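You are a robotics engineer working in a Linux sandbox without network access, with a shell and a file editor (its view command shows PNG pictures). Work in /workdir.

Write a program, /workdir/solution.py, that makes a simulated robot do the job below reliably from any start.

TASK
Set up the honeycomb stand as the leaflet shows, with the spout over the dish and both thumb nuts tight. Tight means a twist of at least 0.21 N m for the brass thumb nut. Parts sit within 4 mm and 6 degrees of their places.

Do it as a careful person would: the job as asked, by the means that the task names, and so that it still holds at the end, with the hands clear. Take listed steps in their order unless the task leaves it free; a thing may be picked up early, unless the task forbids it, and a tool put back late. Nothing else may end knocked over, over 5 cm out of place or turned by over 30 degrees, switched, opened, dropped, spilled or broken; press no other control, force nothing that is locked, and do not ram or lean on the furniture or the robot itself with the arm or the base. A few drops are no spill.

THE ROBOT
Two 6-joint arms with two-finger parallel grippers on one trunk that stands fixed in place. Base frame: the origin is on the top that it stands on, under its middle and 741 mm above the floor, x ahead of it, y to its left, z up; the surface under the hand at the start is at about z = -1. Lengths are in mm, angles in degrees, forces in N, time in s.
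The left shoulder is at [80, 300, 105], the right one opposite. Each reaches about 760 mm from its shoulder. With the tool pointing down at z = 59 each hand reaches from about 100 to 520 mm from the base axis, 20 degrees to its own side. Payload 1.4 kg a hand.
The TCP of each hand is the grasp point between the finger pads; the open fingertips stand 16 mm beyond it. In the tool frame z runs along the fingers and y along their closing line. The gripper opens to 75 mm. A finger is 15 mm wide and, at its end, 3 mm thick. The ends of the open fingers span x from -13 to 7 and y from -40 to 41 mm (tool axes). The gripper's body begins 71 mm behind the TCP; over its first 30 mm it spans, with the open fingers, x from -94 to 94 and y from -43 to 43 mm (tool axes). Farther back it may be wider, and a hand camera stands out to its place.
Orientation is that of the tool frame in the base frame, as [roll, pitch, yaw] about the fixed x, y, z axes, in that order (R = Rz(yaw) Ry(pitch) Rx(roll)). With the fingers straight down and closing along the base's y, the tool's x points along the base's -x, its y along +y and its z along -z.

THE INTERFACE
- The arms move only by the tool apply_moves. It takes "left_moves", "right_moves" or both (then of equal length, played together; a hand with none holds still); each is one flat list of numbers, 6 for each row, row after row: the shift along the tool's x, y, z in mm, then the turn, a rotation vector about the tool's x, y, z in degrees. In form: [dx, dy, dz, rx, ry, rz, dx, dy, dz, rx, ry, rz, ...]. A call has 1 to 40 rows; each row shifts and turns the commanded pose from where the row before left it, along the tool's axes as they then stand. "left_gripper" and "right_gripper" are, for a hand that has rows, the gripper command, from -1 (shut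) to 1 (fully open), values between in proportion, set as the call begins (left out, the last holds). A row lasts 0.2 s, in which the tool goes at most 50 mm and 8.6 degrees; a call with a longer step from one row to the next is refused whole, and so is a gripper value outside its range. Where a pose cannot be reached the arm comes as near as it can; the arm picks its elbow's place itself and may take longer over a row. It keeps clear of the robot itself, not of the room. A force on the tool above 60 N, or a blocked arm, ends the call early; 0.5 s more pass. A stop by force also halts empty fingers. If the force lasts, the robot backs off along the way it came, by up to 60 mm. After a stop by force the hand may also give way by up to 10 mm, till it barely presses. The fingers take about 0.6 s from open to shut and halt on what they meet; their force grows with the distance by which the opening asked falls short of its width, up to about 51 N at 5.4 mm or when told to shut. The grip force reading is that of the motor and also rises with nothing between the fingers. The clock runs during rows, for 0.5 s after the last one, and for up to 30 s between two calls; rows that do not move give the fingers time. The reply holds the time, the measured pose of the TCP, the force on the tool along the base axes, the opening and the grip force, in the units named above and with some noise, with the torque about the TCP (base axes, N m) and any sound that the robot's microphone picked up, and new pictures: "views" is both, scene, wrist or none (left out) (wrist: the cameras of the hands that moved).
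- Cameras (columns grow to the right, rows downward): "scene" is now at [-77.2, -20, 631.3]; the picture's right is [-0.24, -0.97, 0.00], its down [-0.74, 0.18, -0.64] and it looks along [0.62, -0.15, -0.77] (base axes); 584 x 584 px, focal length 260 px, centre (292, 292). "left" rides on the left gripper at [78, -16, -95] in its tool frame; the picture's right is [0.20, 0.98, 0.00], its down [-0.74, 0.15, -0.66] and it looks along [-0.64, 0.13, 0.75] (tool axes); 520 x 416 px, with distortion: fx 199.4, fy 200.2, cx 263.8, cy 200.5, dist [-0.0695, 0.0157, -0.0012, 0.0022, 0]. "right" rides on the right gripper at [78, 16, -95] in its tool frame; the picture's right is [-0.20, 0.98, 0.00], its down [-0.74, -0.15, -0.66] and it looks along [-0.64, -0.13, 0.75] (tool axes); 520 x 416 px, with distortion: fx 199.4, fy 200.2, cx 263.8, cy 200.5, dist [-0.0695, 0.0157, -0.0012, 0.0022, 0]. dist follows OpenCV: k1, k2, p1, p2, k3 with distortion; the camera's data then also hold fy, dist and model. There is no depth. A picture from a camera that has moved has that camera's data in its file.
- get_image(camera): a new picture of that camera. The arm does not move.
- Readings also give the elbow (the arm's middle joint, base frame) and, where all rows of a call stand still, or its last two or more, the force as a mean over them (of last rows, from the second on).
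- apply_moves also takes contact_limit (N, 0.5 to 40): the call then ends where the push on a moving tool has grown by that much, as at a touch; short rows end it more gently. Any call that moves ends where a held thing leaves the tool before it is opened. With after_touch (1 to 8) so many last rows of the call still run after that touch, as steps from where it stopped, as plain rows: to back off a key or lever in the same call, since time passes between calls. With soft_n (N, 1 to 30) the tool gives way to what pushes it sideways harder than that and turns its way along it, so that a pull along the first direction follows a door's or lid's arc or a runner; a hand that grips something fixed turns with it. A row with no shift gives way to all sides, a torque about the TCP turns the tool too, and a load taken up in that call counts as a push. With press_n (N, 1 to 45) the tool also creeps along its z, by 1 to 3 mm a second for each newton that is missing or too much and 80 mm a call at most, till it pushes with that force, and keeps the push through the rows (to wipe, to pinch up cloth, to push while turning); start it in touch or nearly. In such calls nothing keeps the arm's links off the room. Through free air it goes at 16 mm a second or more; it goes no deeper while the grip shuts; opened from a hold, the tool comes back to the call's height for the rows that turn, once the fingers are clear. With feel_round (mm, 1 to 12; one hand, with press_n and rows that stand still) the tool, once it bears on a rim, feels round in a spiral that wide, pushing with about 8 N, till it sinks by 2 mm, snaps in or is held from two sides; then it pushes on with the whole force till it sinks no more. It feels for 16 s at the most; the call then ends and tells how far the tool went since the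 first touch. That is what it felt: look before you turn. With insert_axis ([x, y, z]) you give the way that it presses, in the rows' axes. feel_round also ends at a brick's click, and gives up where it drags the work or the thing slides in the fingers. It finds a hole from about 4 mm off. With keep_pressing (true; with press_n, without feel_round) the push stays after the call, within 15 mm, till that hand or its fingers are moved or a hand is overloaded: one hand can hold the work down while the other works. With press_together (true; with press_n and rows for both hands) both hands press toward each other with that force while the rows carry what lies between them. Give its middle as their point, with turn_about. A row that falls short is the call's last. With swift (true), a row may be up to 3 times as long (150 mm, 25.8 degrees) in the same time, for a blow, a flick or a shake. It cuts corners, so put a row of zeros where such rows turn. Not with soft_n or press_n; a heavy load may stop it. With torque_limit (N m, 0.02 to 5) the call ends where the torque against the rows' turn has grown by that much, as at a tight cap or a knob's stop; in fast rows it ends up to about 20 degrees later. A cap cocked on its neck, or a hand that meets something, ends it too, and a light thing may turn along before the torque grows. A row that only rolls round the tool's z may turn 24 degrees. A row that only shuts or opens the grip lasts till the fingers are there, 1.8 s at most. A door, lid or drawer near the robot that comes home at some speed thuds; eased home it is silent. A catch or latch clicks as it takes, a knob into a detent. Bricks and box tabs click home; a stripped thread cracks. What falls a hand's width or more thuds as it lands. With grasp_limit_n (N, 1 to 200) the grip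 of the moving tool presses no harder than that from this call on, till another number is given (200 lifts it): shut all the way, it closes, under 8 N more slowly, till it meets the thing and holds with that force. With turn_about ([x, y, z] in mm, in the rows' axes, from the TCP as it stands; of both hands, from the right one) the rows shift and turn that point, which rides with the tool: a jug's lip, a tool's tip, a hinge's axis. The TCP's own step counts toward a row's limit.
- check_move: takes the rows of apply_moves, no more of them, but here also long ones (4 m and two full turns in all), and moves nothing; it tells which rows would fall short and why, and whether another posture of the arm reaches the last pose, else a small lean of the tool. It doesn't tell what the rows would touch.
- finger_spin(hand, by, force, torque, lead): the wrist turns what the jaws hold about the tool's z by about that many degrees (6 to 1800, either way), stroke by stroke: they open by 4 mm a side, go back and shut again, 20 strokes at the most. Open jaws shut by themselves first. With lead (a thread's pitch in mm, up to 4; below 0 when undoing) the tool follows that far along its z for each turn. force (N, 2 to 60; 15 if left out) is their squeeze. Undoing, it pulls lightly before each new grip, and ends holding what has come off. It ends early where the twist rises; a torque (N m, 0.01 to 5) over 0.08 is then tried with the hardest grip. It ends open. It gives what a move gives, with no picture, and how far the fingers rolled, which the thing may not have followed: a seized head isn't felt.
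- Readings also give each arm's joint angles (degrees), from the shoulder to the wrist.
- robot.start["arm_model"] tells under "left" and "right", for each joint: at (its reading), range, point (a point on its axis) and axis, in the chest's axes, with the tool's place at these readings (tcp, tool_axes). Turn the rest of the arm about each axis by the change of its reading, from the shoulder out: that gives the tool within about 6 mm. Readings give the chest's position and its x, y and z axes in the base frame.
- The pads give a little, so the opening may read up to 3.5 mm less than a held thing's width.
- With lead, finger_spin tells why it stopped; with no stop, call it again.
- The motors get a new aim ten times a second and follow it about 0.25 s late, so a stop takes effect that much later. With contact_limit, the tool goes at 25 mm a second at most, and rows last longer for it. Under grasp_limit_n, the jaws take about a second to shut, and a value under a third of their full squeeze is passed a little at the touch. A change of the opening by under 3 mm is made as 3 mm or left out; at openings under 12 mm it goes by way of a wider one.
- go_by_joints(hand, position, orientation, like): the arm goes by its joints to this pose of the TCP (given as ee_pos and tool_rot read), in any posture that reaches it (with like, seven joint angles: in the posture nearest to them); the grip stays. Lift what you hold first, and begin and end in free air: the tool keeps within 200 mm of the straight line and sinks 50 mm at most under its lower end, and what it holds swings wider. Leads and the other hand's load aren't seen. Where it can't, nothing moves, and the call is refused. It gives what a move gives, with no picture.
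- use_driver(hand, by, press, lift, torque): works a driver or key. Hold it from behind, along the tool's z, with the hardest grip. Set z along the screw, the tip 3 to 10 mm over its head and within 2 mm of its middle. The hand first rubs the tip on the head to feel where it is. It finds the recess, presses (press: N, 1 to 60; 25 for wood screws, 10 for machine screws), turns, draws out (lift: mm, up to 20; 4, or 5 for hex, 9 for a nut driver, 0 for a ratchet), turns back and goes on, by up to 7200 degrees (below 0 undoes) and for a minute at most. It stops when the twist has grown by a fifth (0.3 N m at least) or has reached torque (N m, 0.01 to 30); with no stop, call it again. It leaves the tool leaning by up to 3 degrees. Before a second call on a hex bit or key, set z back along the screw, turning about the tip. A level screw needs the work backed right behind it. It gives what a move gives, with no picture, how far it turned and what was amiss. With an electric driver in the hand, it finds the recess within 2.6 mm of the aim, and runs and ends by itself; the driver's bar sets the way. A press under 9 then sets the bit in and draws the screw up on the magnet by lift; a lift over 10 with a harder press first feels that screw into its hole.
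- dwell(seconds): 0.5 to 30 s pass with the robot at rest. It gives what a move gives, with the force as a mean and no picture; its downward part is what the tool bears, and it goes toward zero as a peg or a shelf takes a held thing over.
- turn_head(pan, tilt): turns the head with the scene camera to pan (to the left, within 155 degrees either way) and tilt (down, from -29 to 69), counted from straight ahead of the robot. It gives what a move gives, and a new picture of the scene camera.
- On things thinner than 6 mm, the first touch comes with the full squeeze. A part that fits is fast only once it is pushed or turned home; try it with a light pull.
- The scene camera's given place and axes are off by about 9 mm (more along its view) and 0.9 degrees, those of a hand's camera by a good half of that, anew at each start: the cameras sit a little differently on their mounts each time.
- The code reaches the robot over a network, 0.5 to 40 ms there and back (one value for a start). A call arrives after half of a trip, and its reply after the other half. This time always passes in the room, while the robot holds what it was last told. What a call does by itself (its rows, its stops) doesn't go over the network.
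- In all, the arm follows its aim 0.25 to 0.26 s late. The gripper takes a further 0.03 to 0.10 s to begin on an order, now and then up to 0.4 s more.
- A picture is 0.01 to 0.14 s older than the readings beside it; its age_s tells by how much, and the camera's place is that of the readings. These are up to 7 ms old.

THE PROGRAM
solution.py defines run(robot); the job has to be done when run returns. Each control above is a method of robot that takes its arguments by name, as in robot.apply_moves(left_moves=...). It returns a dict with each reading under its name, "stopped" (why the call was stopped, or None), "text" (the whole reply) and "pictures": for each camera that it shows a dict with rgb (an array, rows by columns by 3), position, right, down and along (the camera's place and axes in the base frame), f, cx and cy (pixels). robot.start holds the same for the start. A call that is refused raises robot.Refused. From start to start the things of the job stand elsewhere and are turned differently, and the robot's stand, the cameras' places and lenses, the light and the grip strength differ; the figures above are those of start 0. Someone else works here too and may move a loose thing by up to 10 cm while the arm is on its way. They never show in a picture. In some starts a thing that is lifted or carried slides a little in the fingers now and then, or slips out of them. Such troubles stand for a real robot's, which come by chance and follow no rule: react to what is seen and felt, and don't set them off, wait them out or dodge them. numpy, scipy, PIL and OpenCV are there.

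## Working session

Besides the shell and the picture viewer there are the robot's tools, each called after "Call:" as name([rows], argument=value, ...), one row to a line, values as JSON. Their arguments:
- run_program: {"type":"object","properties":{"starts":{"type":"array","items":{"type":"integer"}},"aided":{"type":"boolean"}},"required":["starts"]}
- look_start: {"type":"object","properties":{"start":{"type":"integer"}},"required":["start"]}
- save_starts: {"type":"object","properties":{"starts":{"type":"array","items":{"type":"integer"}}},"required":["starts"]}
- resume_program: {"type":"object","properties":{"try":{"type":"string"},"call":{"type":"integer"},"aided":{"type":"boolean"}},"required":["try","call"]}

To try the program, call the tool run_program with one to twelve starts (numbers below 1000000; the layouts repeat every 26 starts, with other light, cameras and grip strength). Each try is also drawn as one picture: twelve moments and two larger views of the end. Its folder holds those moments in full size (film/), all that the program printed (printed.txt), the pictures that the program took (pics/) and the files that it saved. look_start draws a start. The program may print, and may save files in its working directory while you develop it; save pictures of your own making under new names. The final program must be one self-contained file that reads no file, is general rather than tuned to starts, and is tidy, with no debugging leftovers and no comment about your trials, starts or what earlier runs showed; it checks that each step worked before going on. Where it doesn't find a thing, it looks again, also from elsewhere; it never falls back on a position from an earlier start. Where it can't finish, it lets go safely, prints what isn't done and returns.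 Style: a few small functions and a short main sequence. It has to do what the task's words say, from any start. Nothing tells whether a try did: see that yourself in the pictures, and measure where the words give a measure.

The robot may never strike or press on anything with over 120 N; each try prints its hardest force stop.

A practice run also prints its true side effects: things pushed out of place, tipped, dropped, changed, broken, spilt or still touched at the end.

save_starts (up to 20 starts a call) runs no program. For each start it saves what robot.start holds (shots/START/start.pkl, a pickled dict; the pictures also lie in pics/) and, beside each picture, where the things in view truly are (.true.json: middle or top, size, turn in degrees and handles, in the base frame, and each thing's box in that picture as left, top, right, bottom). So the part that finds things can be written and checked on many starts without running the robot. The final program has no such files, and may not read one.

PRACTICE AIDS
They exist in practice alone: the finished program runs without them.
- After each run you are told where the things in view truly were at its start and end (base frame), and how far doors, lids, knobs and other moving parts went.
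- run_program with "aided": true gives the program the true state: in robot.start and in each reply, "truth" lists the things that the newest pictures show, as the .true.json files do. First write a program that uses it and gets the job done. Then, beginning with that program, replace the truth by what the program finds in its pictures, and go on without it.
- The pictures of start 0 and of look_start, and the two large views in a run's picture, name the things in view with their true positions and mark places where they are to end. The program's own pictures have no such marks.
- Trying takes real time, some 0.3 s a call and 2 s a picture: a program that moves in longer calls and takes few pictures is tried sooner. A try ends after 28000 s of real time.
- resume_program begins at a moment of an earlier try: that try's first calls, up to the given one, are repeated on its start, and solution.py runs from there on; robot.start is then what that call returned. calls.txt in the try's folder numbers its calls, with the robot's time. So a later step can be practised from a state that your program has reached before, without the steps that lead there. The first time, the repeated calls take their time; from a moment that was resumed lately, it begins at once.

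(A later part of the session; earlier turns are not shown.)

View /workdir/runs/059_start424/film.png

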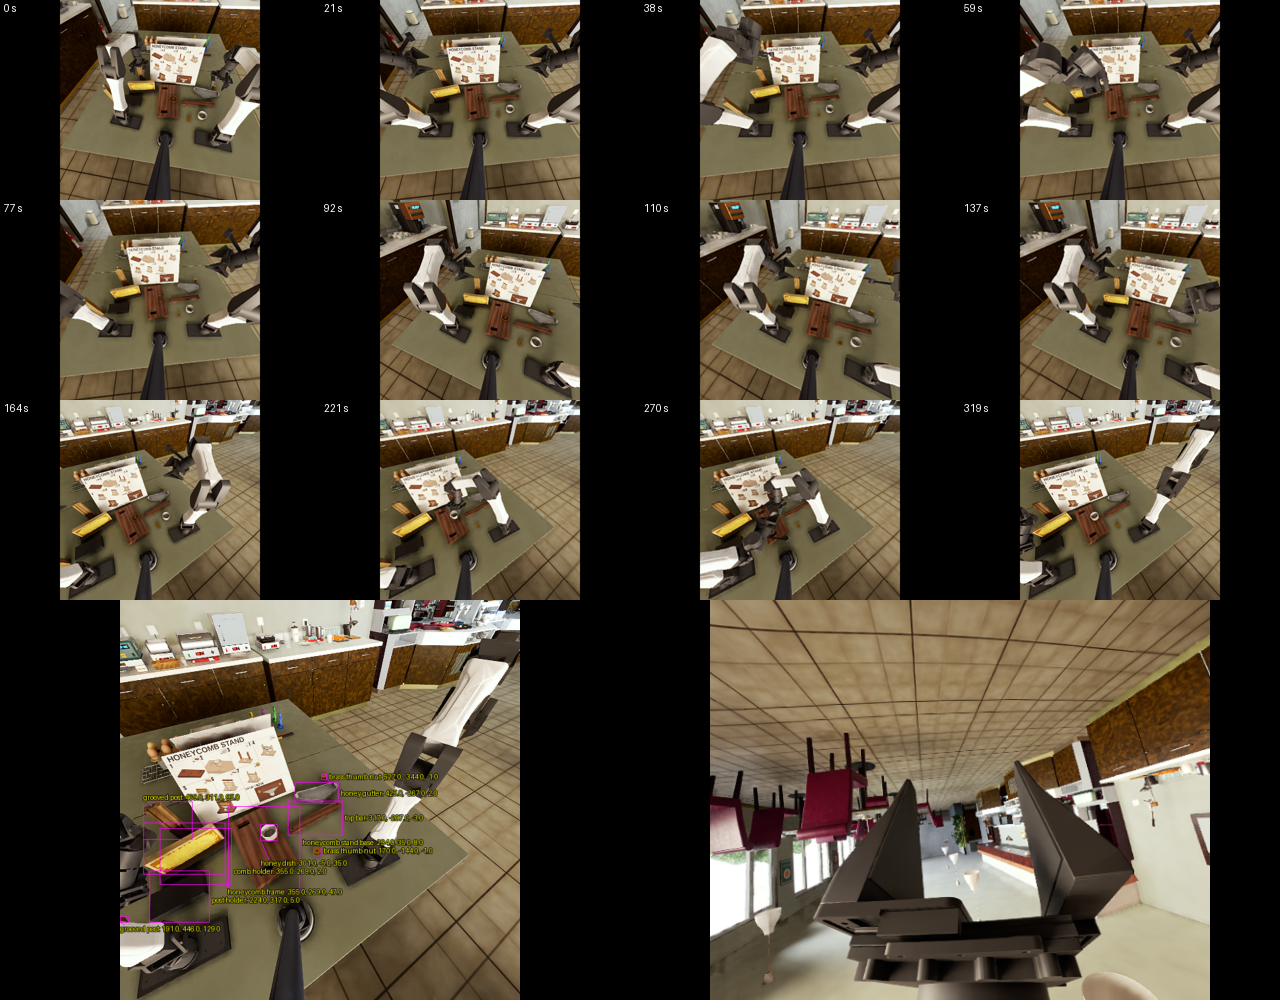

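```bash
cd /workdir && cat src/40_vision.py
```

```text
# ---------------------------------------------------------------- seeing

POLE = beads([(-5, 0, 30, 52), (-5, 0, 75, 48)], [(-10, 0, 115, 24), (-140, 0, 480, 24)], [(-110, 0, 590, 95)])
OPPONENT = np.float32([(0.33, 0.34, 0.33), (0.7, 0, -0.7), (0.35, -0.7, 0.35)])
SHADE = np.float32(1 / 64)  # the unit in which smoothed pictures are kept


class View:
    """A picture with the arms' stances at that moment."""

    def __init__(self, picture, arms, arm=None, mount=None):
        self.arm, self.mount = arm, arm.mount if arm else mount
        self.stances, self.openings = {a: a.stance for a in arms}, {a: a.opening for a in arms}
        self.rgb = np.ascontiguousarray(picture["rgb"], np.uint8)
        self.image = np.int16(cv2.GaussianBlur(np.float32(self.rgb) @ OPPONENT.T, (0, 0), 0.6) / SHADE)
        self.focal = np.array([picture["f"], picture.get("fy", picture["f"])])
        self.centre, self.dist = np.array([picture["cx"], picture["cy"]]) - 0.5, np.array(picture.get("dist", np.zeros(5)))
        self.given, self.slack = pose(picture["position"]), Unknown(0.5, 0.1)
        self.given[:3, :3] = Rotation.from_matrix(np.c_[picture["right"], picture["down"], picture["along"]]).as_matrix()

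    def chain(self):
        """The camera's pose, and how each unknown moves it."""
        if self.arm:
            tool, moves = self.arm.chain(self)
            C = tool @ MOUNT[self.arm.hand] @ self.mount.pose()
        else:
            C = self.given @ self.slack.pose() @ self.mount.pose()
            moves = {self.slack: screws(C)}
        return C, {**moves, self.mount: screws(C)}

    def project(self, points):
        """Pixels of points in the camera's frame, and which of them lie in the picture."""
        k1, k2, p1, p2 = map(float, self.dist[:4])
        depth = np.maximum(points[..., 2], 1)
        x, y = points[..., 0] / depth, points[..., 1] / depth
        r2 = np.minimum(x * x + y * y, 9)
        scale = 1 + r2 * (k1 + k2 * r2) + 2 * (p1 * y + p2 * x)
        u = (x * scale + p2 * r2) * float(self.focal[0]) + float(self.centre[0])
        v = (y * scale + p1 * r2) * float(self.focal[1]) + float(self.centre[1])
        inside = (depth > 20) & (r2 < 3.5) & (u > 3) & (v > 3) & (u < self.rgb.shape[1] - 4) & (v < self.rgb.shape[0] - 4)
        return np.stack([u, v], -1), inside

    def rays(self, pixels):
        flat = cv2.undistortPoints(((pixels - self.centre) / self.focal)[:, None], np.eye(3), self.dist)[:, 0]
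        return unit(np.c_[flat, np.ones(len(flat))])

    def blockers(self, things):
        """All that can hide something: solids and spheres."""
        spheres = [np.c_[a.spheres(s.joints(), self.openings[a])] for a, s in self.stances.items()]
        return [(t.chain(self)[0], t.shape) for t in things], np.vstack(spheres + [POLE])


def free_length(eye, rays, placed, spheres):
    """How far each ray from the eye gets."""
    to = spheres[:, :3] - eye
    along = np.float32(rays) @ np.float32(to.T)
    hit = along > np.sqrt(np.maximum(norm(to) ** 2 - spheres[:, 3] ** 2, 900))
    length = (along - np.float32(spheres[:, 3])).min(1, where=hit, initial=1e4)
    for T, shape in placed:
        to = apply(T, shape.centre) - eye
        near = (rays @ to) ** 2 > to @ to - shape.radius ** 2
        if near.any():
            A = inv(T @ shape.solids)
            way = A[:, :3, :3] @ rays[near].T + 1e-9
            middle, half = -apply(A, eye[None]).transpose(0, 2, 1) / way, np.abs((shape.halves[..., None] - 0.3) / way)
            enter, leave = (middle - half).max(1), (middle + half).min(1)
            length[near] = np.minimum(length[near], np.where((leave > enter) & (enter > 0), enter, 1e4).min(0))
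    return length


def outline(view, C, T, shape, blockers):
    """A part's visible edge samples, some pixels apart: points, pixels and the edges' directions in the picture."""
    points, steps = apply(T, shape.edges[:, :3]), shape.edges[:, 3:6] @ T[:3, :3].T
    points += shape.edges[:, 6:] * unit(np.cross(steps, points - C[:3, 3]))
    (pixels, ahead), (inside, _) = view.project(apply(inv(C), np.array([points, points + steps])))
    keep = np.flatnonzero(np.diff(np.cumsum(norm(ahead - pixels) * inside) // 3.5, prepend=0))
    keep = keep[np.unique(pixels[keep] // 2.5 @ (1, 1000), return_index=True)[1]]
    sight = points[keep] - C[:3, 3]
    keep = keep[free_length(C[:3, 3], unit(sight), *blockers) > norm(sight) - 0.5]
    return points[keep], pixels[keep], unit(ahead - pixels)[keep]


def crossings(view, pixels, along, reach):
    """Offsets and strengths of the six clearest edges that run beside each sample."""
    across = along[:, ::-1] * (1, -1)
    offsets = np.arange(-reach - 2, reach + 2.1, 0.5)
    rows = [cv2.remap(view.image, np.float32((pixels + side * along)[:, None] + across[:, None] * offsets[:, None]),
                      None, cv2.INTER_CUBIC, borderMode=cv2.BORDER_REPLICATE) * SHADE for side in (-1.5, 0, 1.5)]
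    mean = sum(rows) / 3
    slope, skew = norm(mean[:, 2:] - mean[:, :-2]), norm(rows[2] - rows[0])[:, 2:-2] / 3
    a, b, c = slope[:, :-2], slope[:, 1:-1], slope[:, 2:]
    clutter = cv2.blur(slope, (21, 1))[:, 1:-1]
    strength = ((b > a) & (b >= c)) * b ** 2 / (b ** 2 + (1.2 + 0.8 * clutter) ** 2 + (3 * skew) ** 2)
    place = offsets[2:-2] + np.clip(0.25 * (c - a) / np.maximum(2 * b - a - c, 1e-6), -0.5, 0.5)
    best = np.argsort(-strength, 1)[:, :6]
    return np.take_along_axis(place, best, 1), np.take_along_axis(strength, best, 1) ** 2


def columns(free, moves, against):
    """How the free unknowns, in units of their spread, move one body against another."""
    zero = np.zeros((6, 6))
    return np.hstack([(moves.get(u, zero) - against.get(u, zero)) * u.spread for u in free])


def edge_terms(views, things, scenery, free, loose):
    """For all visible samples: pixels per unknown, the edges found beside them, and whose samples they are."""
    terms = [(np.zeros((0, 6 * len(free))), np.zeros((0, 6)), np.zeros((0, 6)), np.zeros(0, int))]
    for view in views:
        (C, camera_moves), blockers = view.chain(), view.blockers({*scenery, *things})
        for k, thing in enumerate(things):
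            T, moves = thing.chain(view)
            points, pixels, along = outline(view, C, T, thing.shape, blockers)
            if len(points):
                nudged = view.project(apply(inv(C), points[:, None] + 0.1 * np.eye(3)))[0]
                push = 10 * np.einsum("nij,nj->ni", nudged - pixels[:, None], along[:, ::-1] * (1, -1))
                J = np.c_[push, np.cross(points, push)] @ columns(free, moves, camera_moves)
                reach = int(np.clip(2 * loose * norm(J).max(), 3, 24))
                terms.append((J, *crossings(view, pixels, along, reach), np.full(len(J), k)))
    return [np.concatenate(t) for t in zip(*terms)]


def align(J, offsets, strengths, H, g, starts):
    """Draws the samples onto the edges from many starts at once. Gives the best step and how well each sample fits."""
    steps = RNG.normal(size=(starts, len(g))) * np.linspace(0, 1.4, starts)[:, None] ** 0.5
    for blur in (3, 3, 2, 2, 1.4, 1.4, 1, 1, 0.7, 0.6, 0.6)[0 if starts > 1 else 5:]:
        miss = offsets - (steps @ J.T)[..., None]
        pull = strengths * np.exp(-0.5 * (miss / blur) ** 2)
        fit = pull.sum(-1)
        score = np.log(fit + 0.15).sum(1) + steps @ g - 0.5 * (steps @ H * steps).sum(1)
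        order = np.argsort(-score)[:1 + len(steps) * (blur > 0.6) * 3 // 4]
        share = 0.6 / (fit[order] + 0.15) / blur ** 2
        ahead = (share * (pull * offsets).sum(-1)[order]) @ J + g
        steps = np.linalg.solve(J.T * (share * fit[order])[:, None] @ J + H, ahead[..., None])[..., 0]
    return steps[0], np.minimum(fit[order[0]], 1)


def advance(free, step):
    for unknown, part in zip(free, step.reshape(-1, 6)):
        unknown.value = unknown.value + part * unknown.spread


def restore(free, values):
    for unknown, value in zip(free, values):
        unknown.value = value


def prior(free):
    return np.eye(6 * len(free)), -np.concatenate([(u.value - u.mean) / u.spread for u in free])


def slacks(views):
    return list(dict.fromkeys(u for v in views for u in [s.slack for s in v.stances.values()] + [v.slack] * (not v.arm)))


def fit(views, things, scenery, also=(), known=prior, rounds=(1, 0.3, 0)):
    """Corrects the things' poses, and other unknowns too. Gives for each thing its fit (1 is usual) and its sample count."""
    free = [t.error for t in things] + list(also)
    for loose in rounds:
        J, offsets, strengths, owner = edge_terms(views, things, scenery, free, loose)
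        step, fits = align(J, offsets, strengths, *known(free), 1 + int(40 * loose ** 2))
        advance(free, step)
    counts = np.bincount(owner, minlength=len(things))
    return np.bincount(owner, fits, len(things)) / (counts + 3) / [CLARITY.get(t.shape, 0.42) for t in things], counts


def grain(image):
    """The directions of a picture's edges, as complex numbers of twice their angle from the vertical."""
    slope = (cv2.Sobel(image, cv2.CV_32F, 0, 1) + 1j * cv2.Sobel(image, cv2.CV_32F, 1, 0)) * (SHADE / 8)
    doubled = -np.einsum("ijk,ijk->ij", slope, slope)
    return doubled / (np.abs(doubled) + 35)


def agreement(view, thing, scenery, errors):
    """For many errors of a thing's pose, roughly how well its edges run along those of the picture."""
    C, T = view.chain()[0], thing.chain(view)[0]
    points, _, along = (samples[::2] for samples in outline(view, C, T, thing.shape, view.blockers(scenery)))
    moves = inv(C) @ T @ inv(thing.local()) @ thing.pivot @ pose(errors[:, :3], errors[:, 3:]) @ thing.offset @ inv(T)
    lines, scores = gaussian_filter(grain(view.image), 2) - 0.7 * gaussian_filter(grain(view.image), 6), []
    for part in np.array_split(np.float32(moves), 15):
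        pixels, inside = view.project(apply(part, np.float32(points)))
        u, v = np.int16(pixels * inside[..., None] + 0.5).transpose(2, 0, 1)
        scores.append((lines[v, u] * inside) @ np.complex64(along @ (-1j, 1)) ** 2)
    return np.concatenate(scores).real


def hop(views, thing, scenery, others=()):
    """Fits a thing from the likeliest starts farther off too. The fewer edges show, the better a far match must be.
    A long thing may well have slid lengthwise through the fingers."""
    error, matches, caution = thing.error, [], 0
    slide = np.r_[thing.local()[:3, :3] @ thing.shape.lengthwise * (1, 0, 1), 0, 0, 0] * isinstance(thing.on, Arm)
    errors = error.mean + (error.spread >= 2) * RNG.normal(0, error.spread * RNG.uniform(1, 5, (18000, 6)))
    errors[::3] += np.outer(RNG.normal(0, 35, 6000), slide)
    scores = sum(agreement(view, thing, scenery, errors) for view in views)
    start, before = error.mean, [u.value for u in others]
    for _ in range(16):
        restore([error, *others], [error.mean, *before])
        (quality,), (count,) = fit(views, [thing], scenery, others)
        caution = caution or 1.6 / np.sqrt(count + 1)
        far = norm((error.value - start) @ (np.eye(6) - np.outer(slide, slide) * (1 - 1 / len(views))) / error.spread)
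        matches.append((quality * count ** 0.25 / (1 + far ** 2 / 4) ** caution, error.mean, error.value))
        error.mean = errors[scores.argmax()]
        scores[norm((errors - error.mean) / error.spread) < 1.2] = -np.inf
    error.mean, value = best_of(matches)
    restore([error, *others], [value, *before])


def landmarks(views):
    """Pairs of views with their rays to the same spots in the room."""
    sift, found, pairs = cv2.SIFT_create(900, contrastThreshold=0.02, enable_precise_upscale=True), [], []
    for view in views:
        spots, looks = sift.detectAndCompute(cv2.cvtColor(view.rgb, cv2.COLOR_RGB2GRAY), None)
        if len(spots) > 10:
            rays, C = view.rays(np.array([s.pt for s in spots])), view.chain()[0]
            room = free_length(C[:3, 3], rays @ C[:3, :3].T, [], view.blockers([])[1] + (0, 0, 0, 5)) > 2000
            found.append((view, rays[room], unit(np.sqrt(looks[room]))))
    for (v, a, first), (w, b, second) in itertools.combinations(found, 2):
        if min(len(a), len(b)) > 10:
            apart = 1 - first @ second.T
            mate, two = apart.argmin(1), np.partition(apart, 1, axis=1)
            good = (two[:, 0] < 0.55 * two[:, 1]) & (apart.argmin(0)[mate] == np.arange(len(a)))
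            if good.sum() > 7:
                pairs.append((v, w, a[good], b[mate[good]]))
    return pairs


def landmark_terms(pairs, free, tolerance):
    """Normal equations that make the rays of each landmark meet."""
    H, g = prior(free)
    chains = {view: view.chain() for view in {view for pair in pairs for view in pair[:2]}}
    for v, w, a, b in pairs:
        (A, first), (B, second) = chains[v], chains[w]
        a, b, t = a @ A[:3, :3].T, b @ B[:3, :3].T, (B - A)[:3, 3]
        scale = 200 / (np.hypot(norm(np.cross(t, a)), norm(np.cross(t, b))) + 1)
        normal = np.cross(a, b)
        miss, push = scale * (normal @ t), normal - np.outer(normal @ unit(t), unit(t))
        J = scale[:, None] * np.c_[push, np.cross(B[:3, 3], push) + np.cross(b, np.cross(t, a))]
        weighted, S = 2 * J.T * (tolerance / (tolerance ** 2 + miss ** 2)) ** 2, columns(free, second, first)
        H, g = H + S.T @ (weighted @ J) @ S, g - S.T @ (weighted @ miss)
    return H, g


CELL = 4
PERCH = shifted(Z, 28)  # a thing that was dropped may lie on the base or on a holder
GRID = np.stack(np.meshgrid(np.arange(-80, 944, CELL), np.arange(-864, 864, CELL), [0], indexing="ij"), -1)[:, :, 0]


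def overheads(views, scenery):
    """Gives a function: for a height, the tints and edge directions that the views agree on over the table."""
    prepared = []
    for view in views:
        C, (rows, cols) = view.chain()[0], view.rgb.shape[:2]
        rays = view.rays(np.mgrid[0:rows:4, 0:cols:4][::-1].reshape(2, -1).T + 1.5) @ C[:3, :3].T
        length = free_length(C[:3, 3], rays, *view.blockers(scenery))
        ground = C[:3, 3] + rays * C[2, 3] / np.maximum(-rays[:, 2:], 1e-3)
        bare = (length > 2000) & (np.abs(ground[:, 0] - 300) < 260) & (np.abs(ground[:, 1]) < 560)
        if bare.sum() > 50:
            rgb = (view.rgb + 8.0) / (np.median(view.rgb[::4, ::4].reshape(-1, 3)[bare], 0) + 8)
            warm, light = np.clip(2 * np.log(rgb[..., 0] / rgb[..., 2]) - 0.25, 0, 1), np.log(rgb.mean(2))
            tints = np.dstack([warm, np.clip(2.5 * light - 0.3, 0, 1) * (1 - warm), np.clip(-1.6 * light - 0.3, 0, 1) * (1 - warm),
                               np.clip(np.log(rgb) @ (-1.5, 3, -1.5) - 0.2, 0, 1) * warm])
            depth = cv2.resize(cv2.erode(np.float32(length).reshape(view.rgb[::4, ::4].shape[:2]), None), (cols, rows),
                               interpolation=cv2.INTER_NEAREST)
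            prepared.append((view, np.float32(inv(C)), [cv2.convertScaleAbs(255 * tints), cv2.convertScaleAbs(depth / 6), view.image]))

    @functools.cache
    def overhead(z):
        tints, lines, count = 0, 0, 1.0
        for view, A, layers in prepared:
            points = apply(A, np.float32(GRID + z * Z))
            pixels, inside = view.project(points)
            tint, depth, image = (cv2.remap(layer, pixels, None, cv2.INTER_LINEAR, borderMode=cv2.BORDER_REPLICATE) for layer in layers)
            seen = np.float32(inside & (depth > norm(points) / 6))
            tints, lines, count = tints + tint * seen[..., None], lines + seen * grain(image), count + seen
        return tints / count[..., None] / 255, lines / count
    return overhead


def candidates(shape, rest, overhead, count):
    """The likeliest poses of a shape that lies on the table in the given way, with their scores."""
    def stamp(points, values, blur):
        template = np.zeros(GRID.shape[:2], np.complex64)
        np.add.at(template, tuple(np.rint(points[:, :2] / CELL).astype(int).T), values)
        return np.conj(fft.fft2(template)) * blur

    blur = np.float32(np.exp(-16 * (fft.fftfreq(len(GRID))[:, None] ** 2 + fft.fftfreq(GRID.shape[1]) ** 2)))
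    bottom, *_, top = sorted(apply(rest, shape.corners[0])[:, 2])
    points, steps = apply(rest, shape.edges[:, :3]), unit(shape.edges[:, 3:6]) @ rest[:3, :3].T
    rim = (np.abs(points[:, 2] - top) < 7) & (np.abs(steps[:, 2]) < 0.5)
    layers = [(fft.fft2(overhead(round(top))[1]), points[rim], (steps[rim, 0] + 1j * steps[rim, 1]) ** 2 / rim.sum(), 2)]
    flat = np.mgrid[-230:231:3, -130:131:3, 0:1].reshape(3, -1).T
    levels = np.arange(top, bottom + 10.5, -55)
    for z in levels:
        gap = box_gaps(flat + (z - 2) * Z, rest @ shape.solids, shape.halves)
        core, halo = gap < 1, (gap > 5) & (gap < 14)
        values = 0.6 * (core / core.sum() - 0.7 * halo / halo.sum()) / len(levels)
        layers.append((fft.fft2(overhead(round(z))[0] @ shape.tint), flat[core | halo], values[core | halo], 0))
    yaws = np.arange(0, max(shape.period, 1) if abs(rest[2, 2]) > 0.9 else 360, min(800 / norm(points[:, :2]).max(), 24))
    scores = np.array([fft.ifft2(sum(spectrum * stamp(apply(turned(Z, yaw), at), values * np.exp(1j * spin * np.radians(yaw)), blur)
                                     for spectrum, at, values, spin in layers)).real.astype(np.float16) for yaw in yaws])
    for _ in range(count):
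        k, i, j = np.unravel_index(scores.argmax(), scores.shape)
        yield scores[k, i, j], pose(GRID[i, j], yaws[k] * Z) @ rest
        scores[np.cos(np.radians(yaws - yaws[k])) > 0.7, max(i - 6, 0):i + 7, max(j - 6, 0):j + 7] = -1


def overlaps(thing, others):
    core = apply(thing.pose(), 0.7 * thing.shape.edges[::5, :3] + 0.3 * thing.shape.centre)
    return any(box_gaps(core, o.pose() @ o.shape.solids, o.shape.halves).min() == 0 for o in others)


def lying(thing, mm, degrees):
    """Lets a fit shift the thing on its support and turn it about the vertical."""
    return thing.doubt(mm, mm, 0.05, 0.02, 0.02, degrees)


def askew(views, thing, scenery, quality):
    """Lets a thing lean, as it may after a fall, if it then fits clearly better. Gives how well it fits."""
    trial = Thing(thing.shape, thing.pose()).doubt(5, min(600 / thing.shape.radius, 15))
    scenery = [other for other in scenery if other is not thing]
    hop(views, trial, scenery)
    leaning = fit(views, [trial], scenery, rounds=[0])[0][0]
    if leaning < max(1.4 * quality, 0.75):
        return quality
    thing.put(trial.pose())
    return leaning


def guesses(thing, overhead, solid):
    """Poses in which a thing may lie, with their odds."""
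    shape = thing.shape
    usual = shifted(Z, 6 * (shape is FRAME))
    found = [(1.3 * (score + 0.5), T) for score, T in candidates(shape, usual, overhead, 24 if shape is POST else 6)]
    found += [(score + 0.5, T) for rest in shape.rests[1:] for score, T in candidates(shape, rest, overhead, 4)]
    if thing.missing and shape is not BASE:
        found += [(score + 0.4, T) for rest in shape.rests for score, T in candidates(shape, PERCH @ rest, overhead, 8)
                  if overlaps(Thing(shape, inv(PERCH) @ T), solid)]
    if shape is NUT:
        upright = sorted(found, key=lambda guess: -guess[0] * guess[1][2, 2])[:2 + thing.missing]
        found += [(odds / 1.3, T @ way @ NUT.rests[1]) for odds, T in upright for way in NUT.ways[::2]]
    return found + [(1.2 * max(odds for odds, _ in found), thing.pose())] * int(thing.middle()[2] > 0)


def search(thing, views, scenery):
    """Puts a thing where it matches the views best. Spots where it was missed count less. The stand only yields to a fair match."""
    shape = thing.shape
    matches = [(0.2 * bool(thing.on or shape is BASE and thing.middle()[2] > 0), True, thing.pose())]
    solid = [other for other in scenery if other is not thing.on and (other.shape, shape) != (CRADLE, FRAME)]
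    for odds, T in guesses(thing, overheads(views, scenery), solid):
        trial = lying(Thing(shape, T), 4, min(900 / norm(np.ptp(apply(T, shape.points), axis=0)[:2]), 20))
        if not overlaps(trial, solid):
            quality, stayed = fit(views, [trial], scenery)[0][0], norm(trial.middle() - thing.middle()) < 8
            matches.append((quality ** 2 * odds * 0.6 ** thing.misses(trial.middle()), stayed, trial.pose()))
    stayed, T = best_of(matches)
    if not (stayed and thing.on):
        thing.put(T)
```

```bash
cd /workdir && cat src/20_parts.py; cat tmp/full.py | head -60; cat dev/lib.py
```

```text
# ---------------------------------------------------------------- the parts

def box(x0, x1, y0, y1, z0, z1, T=np.eye(4)):
    """A solid as its pose and its half sizes."""
    return T @ pose(((x0 + x1) / 2, (y0 + y1) / 2, (z0 + z1) / 2)), np.abs([x1 - x0, y1 - y0, z1 - z0]) / 2


def drum(r, z0, z1, y=0):
    return [box(-0.92 * r, 0.92 * r, -0.38 * r, 0.38 * r, z0, z1, pose(y * Y, a * Z)) for a in (0, 45, 90, 135)]


def edges(*corners, bulge=(0, 0)):
    """Samples (point, step, bulge) along a polyline. A bulge makes it the outline of a round body."""
    out = []
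    for a, b in zip(np.array(corners, float), np.array(corners[1:], float)):
        n = int(norm(b - a) / 2.5) + 1
        share = (np.arange(n)[:, None] + 0.5) / n
        out.append(np.c_[a + share * (b - a), np.tile((b - a) / n, (n, 1)), np.interp(share, (0, 1), bulge)])
    return out


def loop(outline, z):
    return edges(*[(x, y, z) for x, y in outline + outline[:1]])


def prism(outline, z0, z1):
    return loop(outline, z0) + loop(outline, z1) + [edges((x, y, z0), (x, y, z1))[0] for x, y in outline]


def rectangle(a, b, x=0, y=0):
    return [(x - a, y - b), (x + a, y - b), (x + a, y + b), (x - a, y + b)]


def circle(r, x=0, y=0):
    return [(x + r * np.cos(a), y + r * np.sin(a)) for a in np.linspace(0, 2 * np.pi, int(r) + 9)[1:]]


def flanks(x, z0, z1, r0, r1):
    return edges((x, 0, z0), (x, 0, z1), bulge=(r0, r1)) + edges((x, 0, z1), (x, 0, z0), bulge=(r1, r0))


class Shape:
    """Solids, visible edges, tint (warm, light, dark, brassy), the turn about z that leaves it the same,
    its other resting turns, where it can be pinched (centre, closing line, width), and its weight."""

    def __init__(self, name, solids, lines, tint, period=360, tumbles=(), pinches=(), weight=0):
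        self.name, self.tint, self.period, self.pinches, self.weight = name, np.float32(tint), period, pinches, weight
        self.solids, self.halves = map(np.array, zip(*solids))
        self.edges = np.vstack(lines)
        self.corners = apply(self.solids, self.halves[:, None] * list(itertools.product((-1, 1), repeat=3)))
        self.centre = (self.corners.min((0, 1)) + self.corners.max((0, 1))) / 2
        self.radius = norm(self.corners - self.centre).max()
        points = np.vstack([apply(T, list(itertools.product(*[np.linspace(-h, h, int(h / 11) + 2) for h in half])))
                            for T, half in solids])
        self.points = points[np.unique(points // 12, axis=0, return_index=True)[1]]
        self.lengthwise = np.eye(3)[np.ptp(points, axis=0).argmax()] * bool(period)
        turns = pose(turn=[(0, 0, 0), *tumbles]) @ pose(-self.centre)
        self.rests, self.ways = [self.grounded(T) for T in turns], turned(Z, np.arange(0, 360, period or 15))

    def grounded(self, T):
        return shifted(Z, -apply(T, self.corners)[..., 2].min()) @ T

    def settled(self, T):
        """The pose in which it comes to rest when it is let go over the table, tipped about its x axis at most."""
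        rest = max(self.rests, key=lambda R: R[2, :3] @ T[2, :3])
        return pose(apply(T, self.centre) * (1, 1, 0), np.degrees(np.arctan2(T[1, 0], T[0, 0])) * Z) @ rest


BOTH, NOWHERE = (1, -1), shifted(Z, -1000)
WARM, LIGHT, DARK, BRASSY = np.eye(4)
BASE = Shape("base", [box(-150, 150, -79, 79, 0, 28)] + drum(31, 28, 34, -42),
             prism(rectangle(150, 79), 0, 28) + loop(circle(31, y=-42), 34) + loop(circle(27, y=-42), 34)
             + loop(rectangle(11.4, 23.4, 110, 29), 28) + loop(rectangle(11.4, 23.4, -110, 29), 28), WARM)
DISH = Shape("dish", drum(29, 24, 34) + drum(26, 0, 24),
             loop(circle(30), 34) + loop(circle(27), 34) + loop(circle(26), 0) + flanks(0, 0, 34, 26, 30),
             LIGHT - WARM, 0, [180 * X],
             [((28 * x, 28 * y, 28), (x, y, 0), 3) for x, y in circle(1)] + [((0, 0, 28), (x, y, 0), 59) for x, y in circle(1)], 0.6)
POST = Shape("post", [box(-11, 3, -23, 23, 0, 190), box(-11, 11, -23, 23, 0, 66), box(-6.1, -1.9, -2.1, 2.1, 190, 209)]
             + [box(-11, 11, 13 * s, 23 * s, 0, 190) for s in BOTH],
             [edges((x, y, 2), (x, y, 190))[0] for x, y in rectangle(11, 23)] + loop(rectangle(11, 23), 2)
             + loop([(11, 15), (11, 23), (-11, 23), (-11, -23), (11, -23), (11, -15), (3, -15), (3, 15)], 190)
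             + edges((11, 13, 186), (11, 13, 66), (11, -13, 66), (11, -13, 186)) + flanks(-4, 191, 209, 3, 3),
             WARM, 360, [90 * Y, -90 * Y, 90 * X, -90 * X],
             [((0, 0, z), Y, 46) for z in (15, 60, 90, 120, 150, 178)] + [((0, 0, 52), X, 22)]
             + [((0, 13 * s, z), X, 22) for z in (90, 130, 175) for s in BOTH], 1.3)
POST_TOP, STUD = copy.copy(POST), copy.copy(POST)
STUD.edges = POST.edges[POST.edges[:, 2] > 190.5]
POST_TOP.edges = POST.edges[(POST.edges[:, 2] > 189) & (np.abs(POST.edges[:, 1]) < 16)]
TRAY = [(10, -43), (94, 0), (94, 43), (-94, 43), (-94, 0), (-10, -43)]
GUTTER = Shape("gutter", [box(-94, 94, 41, 43, 0, 22), box(-94, 94, 0, 43, 0, 9)]
               + [solid for s in BOTH for solid in (
                   box(92 * s, 94 * s, 0, 43, 0, 22), box(92 * s, 106 * s, 9, 33, 0, 22),
                   box(-47, 47, 0, 2, 0, 22, pose((52 * s, -21.5, 0), 27.1 * s * Z)),
                   box(-47, 47, 0, 40, 0, 3, pose((52 * s, -21.5, 0), 27.1 * s * Z)))],
               edges(*[(x, y, 22) for x, y in TRAY]) + loop(TRAY, 2) + [edges((x, y, 2), (x, y, 22))[0] for x, y in TRAY]
               + edges(*[(x, y, 22) for x, y in ((9, -41.2), (92, 1.2), (92, 41), (-92, 41), (-92, 1.2), (-9, -41.2))])
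               + prism(rectangle(6, 12, 100, 21), 0, 22) + prism(rectangle(6, 12, -100, 21), 0, 22),
               0.3 * LIGHT - WARM, 360, [180 * X, -90 * X],
               [((x, 42, 19.5), Y, 2) for x in (-70, -35, 0, 35, 70)]
               + [((x * s, 0.512 * x - 47, 12.5 + 0.04 * x), (43 * s, -84, 0), 2) for x in (22, 45, 68) for s in BOTH], 1.8)
FRAME = Shape("comb frame", [box(-106, 106, -12, 12, 0, 100)],
              prism(rectangle(106, 12), 0, 100) + edges((-98, 12, 10), (-98, 12, 90), (98, 12, 90), (98, 12, 10))
              + edges((-98, -12, 10), (-98, -12, 90), (98, -12, 90), (98, -12, 10)), WARM, 180, [0 * X, 90 * X],
              [((x, 0, 94), Y, 24) for x in (*range(-80, 81, 20), -10, -5, 5, 10)], 4.7)
BAR = Shape("top bar", [box(-127, 127, -18, 18, 0, 12)],
            prism(rectangle(127, 18), 0, 12) + [e for s in BOTH for z in (0, 12) for e in loop(circle(3.8, 114 * s), z)],
            WARM, 180, [90 * X],
            [((x, 0, 8), Y, 36) for x in range(-90, 91, 30)] + [((x, 6 * s, 6), Z, 12) for x in (-60, 0, 60) for s in BOTH], 0.7)
NUT = Shape("thumb nut", drum(14, 5, 16) + drum(8, 0, 5),
            [e for r, z in ((14, 16), (2.6, 16), (14, 5), (8, 0), (2.6, 0)) for e in loop(circle(r), z)]
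            + flanks(0, 5, 16, 14, 14) + flanks(0, 0, 5, 8, 8),
            0.3 * WARM + 1.7 * BRASSY, 0, [90 * X, 180 * X], [((0, 0, 10.5), X, 28), ((0, 0, 8), Z, 16)], 0.6)
for reversible in (FRAME, BAR):
    reversible.ways = np.vstack([reversible.ways, reversible.ways @ pose(2 * reversible.centre, 180 * X)])
CRADLE = Shape("comb holder", [box(-115, 115, -40, 40, 0, 22)], prism(rectangle(115, 40), 0, 22), DARK, 180)
BLOCK = Shape("post holder", [box(-75, 75, -40, 40, 0, 28)], prism(rectangle(75, 40), 0, 28), DARK, 180, [90 * X, 90 * Y])
LEAFLET = Shape("leaflet", [box(-210, 210, -4, 0, 0, 303, pose((0, y, 1), lean * X)) for y, lean in ((127, 29.2), (-169, -29.2))],
                edges((-211, 127, 1), (211, 127, 1), (211, -21, 266), (-211, -21, 266), (-211, 127, 1)), LIGHT, 180)
UNSEEN = Shape("what the leaflet hides", [box(-330, 330, -500, -40, 0, 270)], loop(rectangle(330, 230, y=-270), 0), DARK)
PLATE = Shape("arm plate", [box(-40, 40, -104, 104, 0, 12)], prism(rectangle(40, 104), 0, 12), DARK)
CLARITY = {POST: 0.48, FRAME: 0.48, BAR: 0.46, GUTTER: 0.36, BASE: 0.33, DISH: 0.32, NUT: 0.3}  # the share of its edges that shows


class Unknown:
    """Six numbers that pictures can correct, and how far off they may be."""

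    def __init__(self, *spread):
        self.value, self.mean, self.spread = np.zeros(6), np.zeros(6), np.repeat(spread, 6 // len(spread)).astype(float)

    def pose(self):
        return pose(self.value[:3], self.value[3:])


class Thing:
    """A part that lies in the room, or rides on an arm's tool or on another part."""

    def __init__(self, shape, T=NOWHERE):
        self.shape, self.weight, self.missing, self.missed_at = shape, shape.weight, False, []
        self.put(T)

    def put(self, T, on=None, spread=(1, 1)):
        self.on, self.error = on, Unknown(*spread)
        self.pivot = pose(0 * Z if isinstance(on, Arm) else T[:3, 3] if on else apply(T, self.shape.centre))
        self.offset = inv(self.pivot) @ T

    def doubt(self, *spread):
        self.put(self.local(), self.on, spread)
        return self

    def local(self):
        return self.pivot @ self.error.pose() @ self.offset

    def pose(self):
        return self.on.pose() @ self.local() if self.on else self.local()

    def middle(self):
        return apply(self.pose(), self.shape.centre)

    def misses(self, spot):
        """How often it was looked for in vain at a spot."""
        return sum(norm(spot - other) < 8 for other in self.missed_at)

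    def chain(self, view):
        """Its pose when the view was taken, and how each unknown moves it."""
        under, moves = self.on.chain(view) if self.on else (np.eye(4), {})
        return under @ self.local(), {**moves, self.error: screws(under @ self.pivot @ self.error.pose())}
_run=run
def brief(a): return '['+' '.join(f'{v:.1f}' for v in np.ravel(a))+']'
def tru(sh): return ' '.join(f'{brief(t[1])}y{t[3]:.0f}t{t[4]}' for t in truth({'comb frame':'frame'}.get(sh.name,sh.name)) if abs(t[1][0])<150 and abs(t[1][1])<90)
def wrap(owner,name,after):
    old=owner[name] if isinstance(owner,dict) else getattr(owner,name)
    def f(*a,**k):
        r=old(*a,**k); after(r,*a); return r
    owner.__setitem__(name,f) if isinstance(owner,dict) else setattr(owner,name,f)
def instrument():
    G=globals(); N=[]
    def pr(*a):
        log('PRINT',*a); N.append(a[0].split(':')[0])
        if N.count(N[-1])>MAXM+2*('nut' in N[-1]): raise KeyError('enough')
    G['print']=pr
    def dump(r,s,views,*things):
        k=0
        while os.path.exists(f'fit_{SPY.n}_{k}.pkl'): k+=1
        pickle.dump((s,views,things,SPY.truth,r),open(f'fit_{SPY.n}_{k}.pkl','wb'))
    Q=[]; wrap(Room,'refit',lambda r,*a:Q.append(r))
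    oc=Room.confirm
    def confirm(s,views,*things):
        T=things[0].local()
        try: oc(s,views,*things)
        finally: dump(0,s,views,*things); log(' conf',things[0].shape.name,len(views),brief(Q[-1:]),brief(apply(things[0].local(),things[0].shape.centre)-apply(T,things[0].shape.centre)),f'{norm(twist(inv(T)@things[0].local())[3:]):.1f}')
    Room.confirm=confirm
    oi=inspect
    def ins(room,place):
        orf=Room.refit
        def rf(s,views,*things,**k):
            r=orf(s,views,*things,**k); dump(r,s,views,*things); log(' insp',len(views),f'{r:.1f}',brief(things[0].error.value),tru(place.shape)); return r
        Room.refit=rf
        try: oi(room,place)
        finally: Room.refit=orf
    G['inspect']=ins
    wrap(G,'take',lambda r,arm,t,g,w,k=np.eye(4):log(" took",brief(twist(k)[[1,3]])*int(norm(twist(k))>0),arm.hand,arm.opening,brief(twist(inv(t.local()))[:3])))
    wrap(G,'fit',lambda r,v,t,*a:log(' top',len(v),brief(r)) if t[0].shape is POST_TOP else 0)
    wrap(G,'put_down',lambda r,t,T:log(' put down'))
    wrap(G,'draw_out',lambda r,room,t:log(' DRAWN',t.missing))
    wrap(Fitting,'settle',lambda r,s,h:log(' settled',brief(s.miss(s.home).mean(0)),tru(s.thing.shape)))
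    for n in ('slide_in','catch_thread'): wrap(Fitting,n,lambda r,s,*a:log(' IN' if r else ' notin',brief(s.miss(s.home).mean(0)),tru(s.thing.shape),f'drop{s.drop}'*bool(s.drop)))
    wrap(Fitting,'__init__',lambda r,s,*a:log(' LEAN',s.lean,s.drop,brief(s.arm.leeway(s.arm.solve(s.tool(np.array([0,40,60,80,100,128])))))) if s.thing.shape is FRAME else 0)
    wrap(Fitting,'wiggle',lambda r,s:log(' wiggle',r,brief(s.miss(s.home).mean(0)),tru(s.thing.shape)))
    wrap(G,'longest_stroke',lambda r,*a:log(' stroke',r[0].hand,r[1],r[2]-r[3]))
    wrap(G,'search',lambda r,t,*a:log(' found',t.shape.name,brief(t.middle()),f'up{t.pose()[2,2]:.0f}') if SPY.n>70 else 0)
    wrap(G,'steady',lambda r,arm,*a:log(' steady',bool(r),arm.hand,arm.opening,brief(apply(inv(arm.room.all(BASE)[0].pose()),arm.pose()[:3,3])),SPY.last[arm.hand+'_force']))
    ocn=cinch
    def cn(arm,path,hold):
        op=Arm.play; L=[]; b=arm.pose()
        def pl(s,p,*a,**k):
            op(s,p,*a,**k,**({'views':'wrist'} if len(L)%2==0 else {})); r=SPY.last; h=arm.hand
            n=[t for t in SPY.truth if 'nut' in t['name'] and norm(np.array(t['centre'])-r[h+'_ee_pos'])<45]
            L.append((twist(s.pose()@inv(b))[5],s.torque[2],n[0]['yaw'] if n and len(L)%2==0 else np.nan,*r[h+'_force'],r[h+'_grip_force']))
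        Arm.play=pl
        try: r=ocn(arm,path,hold)
        finally: Arm.play=op
        np.save(f'cinch_{SPY.n}.npy',np.array(L)); log('CINCH',len(L),f'{r:.2f}'); return r
    G['cinch']=cn
    ort=route
    def rt(arm,goal,opening):
        try: return ort(arm,goal,opening)
import os; os.environ['OMP_NUM_THREADS']='1'; os.environ['OPENBLAS_NUM_THREADS']='1'
import glob,sys,pickle,time,types
sys.path.insert(0,'/workdir/dev')
for _f in sorted(glob.glob('/workdir/src/[0-9]*.py')): exec(compile(open(_f).read(),_f,'exec'))
from mont import montage
import layouts
np.set_printoptions(precision=2,suppress=True,linewidth=200)
NAMES={'honeycomb stand base':BASE,'grooved post':POST,'honey dish':DISH,'honey gutter':GUTTER,'honeycomb frame':FRAME,'top bar':BAR,'brass thumb nut':NUT,'comb holder':CRADLE,'post holder':BLOCK,'honeycomb stand leaflet':LEAFLET}
def true_things(L):
    out={}
    for t in L:
        if t['name'] in NAMES:
            sh=NAMES[t['name']]; T=pose(t['centre'][:2]+[6*(sh is FRAME)],Z*t['yaw'])@pose((0,49*(sh is LEAFLET),0))@sh.rests[int(t['tilt']==90)]
            if not any(o.shape is sh and norm((o.pose()-T)[:3,3])<5 for o in out): out[Thing(sh,T)]=1
    return list(out)
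def load_survey(run):
    run='/workdir/runs/'+run
    if os.path.exists(run+'/survey.pkl'):
        room,views=pickle.load(open(run+'/survey.pkl','rb')); s=int(run.split('start')[1])%26
        for v in views: del v.png
        return room,views,true_things([t for n,r in replies(run[14:]).items() if n<56 for t in r[2].get('truth',[])]+layouts.things(s))
    L=pickle.load(open(run+'/log.pkl','rb')); room=Room(types.SimpleNamespace(start=L[0])); views=[]
    for r in L:
        for a in room.arms: a.note(r)
        for c,p in r['pictures'].items():
            if r is not L[0] or c=='scene': views.append(View(p,room.arms,{a.hand:a for a in room.arms}.get(c),room.head))
    return room,views,true_things([t for r in L for t in r['truth']])
def yaw(T): return np.degrees(np.arctan2(T[1,0],T[0,0]))
def compare(things,truth):
    m=[min([o for o in truth if o.shape is t.shape] or [t],key=lambda o:norm(o.middle()-t.middle())) for t in things]
    cen=lambda L:np.array([t.middle()[:2]@(1,1j) for t in L]); a,b=cen(things),cen(m); ok=(abs(a-b)<25)&[t.shape not in(LEAFLET,PLATE) for t in things]
    r=((b[ok]-b[ok].mean())*np.conj(a[ok]-a[ok].mean())).sum(); sc=abs(r)/(abs(a[ok]-a[ok].mean())**2).sum(); r/=abs(r); e=(a-a[ok].mean())*r*sc+b[ok].mean()-b
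    return sc,[(t,abs(d),(yaw(t.pose())+np.angle(r,1)-yaw(o.pose())+t.shape.period/2)%max(t.shape.period,1e-9)-t.shape.period/2) for t,o,d in zip(things,m,e)]
def draw(view,things,scale=2,scenery=()):
    im=cv2.resize(view.rgb,None,fx=scale,fy=scale,interpolation=cv2.INTER_CUBIC); C=view.chain()[0]; B=view.blockers({*things,*scenery})
    for t in things:
        for u in outline(view,C,t.chain(view)[0],t.shape,B)[1]: cv2.circle(im,tuple(np.rint(((u+.5)*scale-.5)*16).astype(int).tolist()),14,(255,0,255) if isinstance(t.on,Arm) else (0,255,0),-1,cv2.LINE_AA,4)
    return im
def crop(view,things,at,size=110,scale=4,scenery=()):
    u,ok=view.project(apply(inv(view.chain()[0]),np.array([at],float))); im=draw(view,things,scale,scenery)
    return cv2.getRectSubPix(im,(size*scale,size*scale),tuple(np.clip(u[0],0,600)*scale))
exec(open('/workdir/dev/harness.py').read())
def load_fit(run,n): return pickle.load(open(f'/workdir/runs/{run}/fit_{n if "_" in str(n) else str(n)+"_0"}.pkl','rb'))
def replies(run):
    f=open(f'/workdir/runs/{run}/replies.pkl','rb'); out={}
    try:
        while 1: r=pickle.load(f); out[r[0]]=r[1:]
    except EOFError: return out
def show(run,ns,out='tmp/v.png',scale=1.3,cols=3,all_things=False,zoom=None):
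    ims=[]
    for n in ns:
        room,views,things,tr,res=load_fit(run,n)
        for v in views:
            if zoom: im=crop(v,list(things),zoom[0](room,things),zoom[1],zoom[2],room.things)
            else: im=draw(v,room.things if all_things else list(things),scale,room.things)
            cv2.putText(im,f'{n} {v.arm.hand if v.arm else "scene"}',(4,16),0,.6,(255,255,0),2); ims.append(im)
    sheet(ims,out,cols)
def sheet(ims,out='tmp/v.png',cols=3):
    h,w=max(i.shape[0] for i in ims),max(i.shape[1] for i in ims); cols=min(cols,len(ims)); M=np.zeros((h*-(-len(ims)//cols),w*cols,3),np.uint8)
    for k,i in enumerate(ims): M[k//cols*h:k//cols*h+i.shape[0],k%cols*w:k%cols*w+i.shape[1]]=i
    cv2.imwrite(out,M[...,::-1])
def load_survey2(run,n=55):
    room,views,a=pickle.load(open(f'/workdir/runs/{run}/survey_{n}.pkl','rb')); s=int(run.split('start')[1])%26
    return room,views,a,true_things([t for k,r in replies(run).items() if n-55<k<=n for t in r[2].get('truth',[])]+layouts.things(s)*(n==55))
```

```bash
cd /workdir && sed -n 60,100p tmp/full.py | cut -c1-260; head -30 runs/060_start424/out.txt | cut -c1-200; ls runs/*/survey_55.pkl | wc -l;  ls runs/*/survey.pkl | wc -l; ls dev tmp/*.py | tr '\n' ' '
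```

```text
        try: return ort(arm,goal,opening)
        except NoWay:
            pickle.dump((arm,goal,opening),open(f'route_{SPY.n}.pkl','wb')); log(' NOROUTE',arm.hand); raise
    G['route']=rt
    osv=Room.survey
    def sv(s,views,*a): pickle.dump((s,views,a),open(f'survey_{SPY.n}.pkl','wb')); osv(s,views,*a)
    Room.survey=sv
    wrap(G,'leaflet',lambda r,room:G.update(LEFT=r))
    oin=install
    def inst(room,place):
        save(room,place.shape.name,left=LEFT)
        if place.shape.name==UPTO: raise KeyError('upto')
        oin(room,place)
    G['install']=inst
def finish(room):
    seen={}
    if SPY.truth:
        b=room.all(BASE)[0].middle(); room.glance(float(np.degrees(np.arctan2(b[1],b[0]+80))),50)
        log('FINAL',' | '.join(sh.name[-4:]+' '+tru(sh) for sh in (DISH,POST,GUTTER,FRAME,BAR,NUT)))
Place.tight=False
def run(robot):
    instrument(); rooms=[]
    try:
        if RESUME:
            d=resume(robot,*RESUME); room=d['room']; globals()['LEFT']=left=d['left']; rooms.append(room)
            for _ in range(min(STEPS,len(left))): persist(room,install,left[0]); left.pop(0)
            withdraw(room)
        else:
            wrap(Room,'explore',lambda r,s:rooms.append(s)); _run(Spy(robot))
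        finish(rooms[0])
    except Exception: log(traceback.format_exc())
NOHELP=0; MAXM=0; UPTO='gutter'
RESUME,STEPS=None,9
if NOHELP: fingerholds=lambda *a:[]
[55 163s 189r] checkpoint dish
[59 206s 213r]  conf dish 1 [1.0] [-1.9 0.5 -0.0] 0.3
[66 214s 220r]  conf dish 1 [1.2] [1.0 0.2 -2.5] 0.4
[66 214s 220r]  took  right 56.7 [0.1 -0.2 25.3]
[74 243s 254r]  conf base 4 [1.3] [-0.6 -1.5 -0.0] 0.0
[74 243s 255r]  conf dish 4 [0.8] [2.0 -0.7 -2.3] 0.8
[79 250s 261r]  settled [0.7 0.1 10.2] [0.8 -41.8 52.0]y43t0
[82 256s 268r]  wiggle False [-0.7 -0.3 1.8] [-0.2 -41.6 45.0]y43t0
[83 257s 271r]  conf base 2 [1.5] [0.5 0.6 -0.0] 0.2
[83 257s 271r]  conf dish 2 [0.8] [0.4 -0.1 -0.2] 1.3
[83 257s 271r]  IN [-1.3 1.0 2.9] [-0.2 -41.6 45.0]y43t0 
[87 263s 278r]  insp 2 0.8 [-0.8 1.3 1.6 0.8 1.3 -1.1] [-0.2 -41.6 44.0]y43t0
[87 263s 278r] checkpoint post
[92 288s 296r]  conf post 2 [1.1] [0.3 0.7 0.0] 0.3
[92 288s 296r]  top 2 [0.8 54.0]
[92 288s 296r]  top 2 [0.1 51.0]
[95 299s 304r]  conf post 1 [0.8] [2.0 0.2 -0.0] 0.5
[102 306s 311r]  conf post 1 [1.0] [0.6 0.4 -3.0] 0.5
[102 306s 311r]  took  left 21.3 [0.2 -14.4 172.5]
[107 333s 343r]  conf post 2 [1.1] [-0.4 -0.1 0.5] 0.0
[117 343s 354r]  conf post 1 [1.2] [-1.2 0.5 2.7] 0.4
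[117 343s 354r]  took  right 21.3 [-0.5 15.8 89.2]
[127 384s 400r]  conf base 4 [1.1] [1.4 0.1 -0.0] 0.0
[127 384s 401r]  conf post 4 [1.1] [0.2 -0.1 0.7] 1.2
[128 388s 405r]  settled [0.4 0.3 25.7] [109.6 28.4 138.0]y-180t1
[133 392s 413r]  conf base 2 [1.4] [-1.0 1.4 -0.0] 0.1
[133 392s 414r]  conf post 2 [1.0] [-1.3 -0.1 0.1] 0.9
[133 392s 414r]  IN [0.4 1.3 3.0] [109.6 28.4 114.0]y-180t1 
[137 398s 420r]  insp 2 1.1 [-0.0 2.1 3.5 0.3 0.1 -2.1] [109.8 29.4 113.0]y-180t0
[137 398s 420r] checkpoint post
164
10
tmp/a.py tmp/a1.py tmp/att.py tmp/bm.py tmp/bm2.py tmp/bo.py tmp/bo2.py tmp/body.py tmp/body2.py tmp/body3.py tmp/body4.py tmp/body5.py tmp/body6.py tmp/body7.py tmp/body8.py tmp/cn.py tmp/collect_hop.py tmp/defl.py tmp/det.py tmp/dp.py tmp/dq.py tmp/dr.py tmp/e.py tmp/e1.py tmp/e2.py tmp/e3.py tmp/e4.py tmp/e5.py tmp/e6.py tmp/end041.py tmp/end057.py tmp/ev.py tmp/ev2.py tmp/feas.py tmp/ff.py tmp/ff2.py tmp/ff3.py tmp/ff4.py tmp/fric.py tmp/fs.py tmp/fs2.py tmp/full.py tmp/g1.py tmp/g2.py tmp/g3.py tmp/gap.py tmp/gap2.py tmp/gap3.py tmp/gw.py tmp/hd.py tmp/hold.py tmp/hold2.py tmp/hop1.py tmp/hopb.py tmp/hopdata.py tmp/hopeval.py tmp/idx.py tmp/inj.py tmp/lib4.py tmp/links.py tmp/list.py tmp/list2.py tmp/ln.py tmp/mem.py tmp/mkroom.py tmp/mw.py tmp/n1.py tmp/n2.py tmp/n3.py tmp/n4.py tmp/n5.py tmp/n6.py tmp/n7.py tmp/nh.py tmp/nl.py tmp/np1.py tmp/np2.py tmp/nut.py tmp/ortho.py tmp/p151.py tmp/pf.py tmp/pg.py tmp/ph.py tmp/plan.py tmp/plan4.py tmp/pull.py tmp/r329.py tmp/r329b.py tmp/rs.py tmp/rs2.py tmp/rs3.py tmp/sel.py tmp/sel2.py tmp/show.py tmp/sl.py tmp/sl2.py tmp/slide.py tmp/sol_030.py tmp/st.py tmp/st2.py tmp/survey.py tmp/survey2.py tmp/t.py tmp/t2.py tmp/tight.py tmp/tq.py tmp/tr.py tmp/trim.py tmp/two.py tmp/unused.py tmp/why.py tmp/wt.py tmp/wt2.py tmp/x.py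  dev: collect.py ed.py explore_common.py fitmodel.py harness.py kin.py kin0.py layouts.py lib.py measure.py mk.sh mont.py o.sh pl.py pp.py r.py res.sh s.sh sfm.py w.sh 
```

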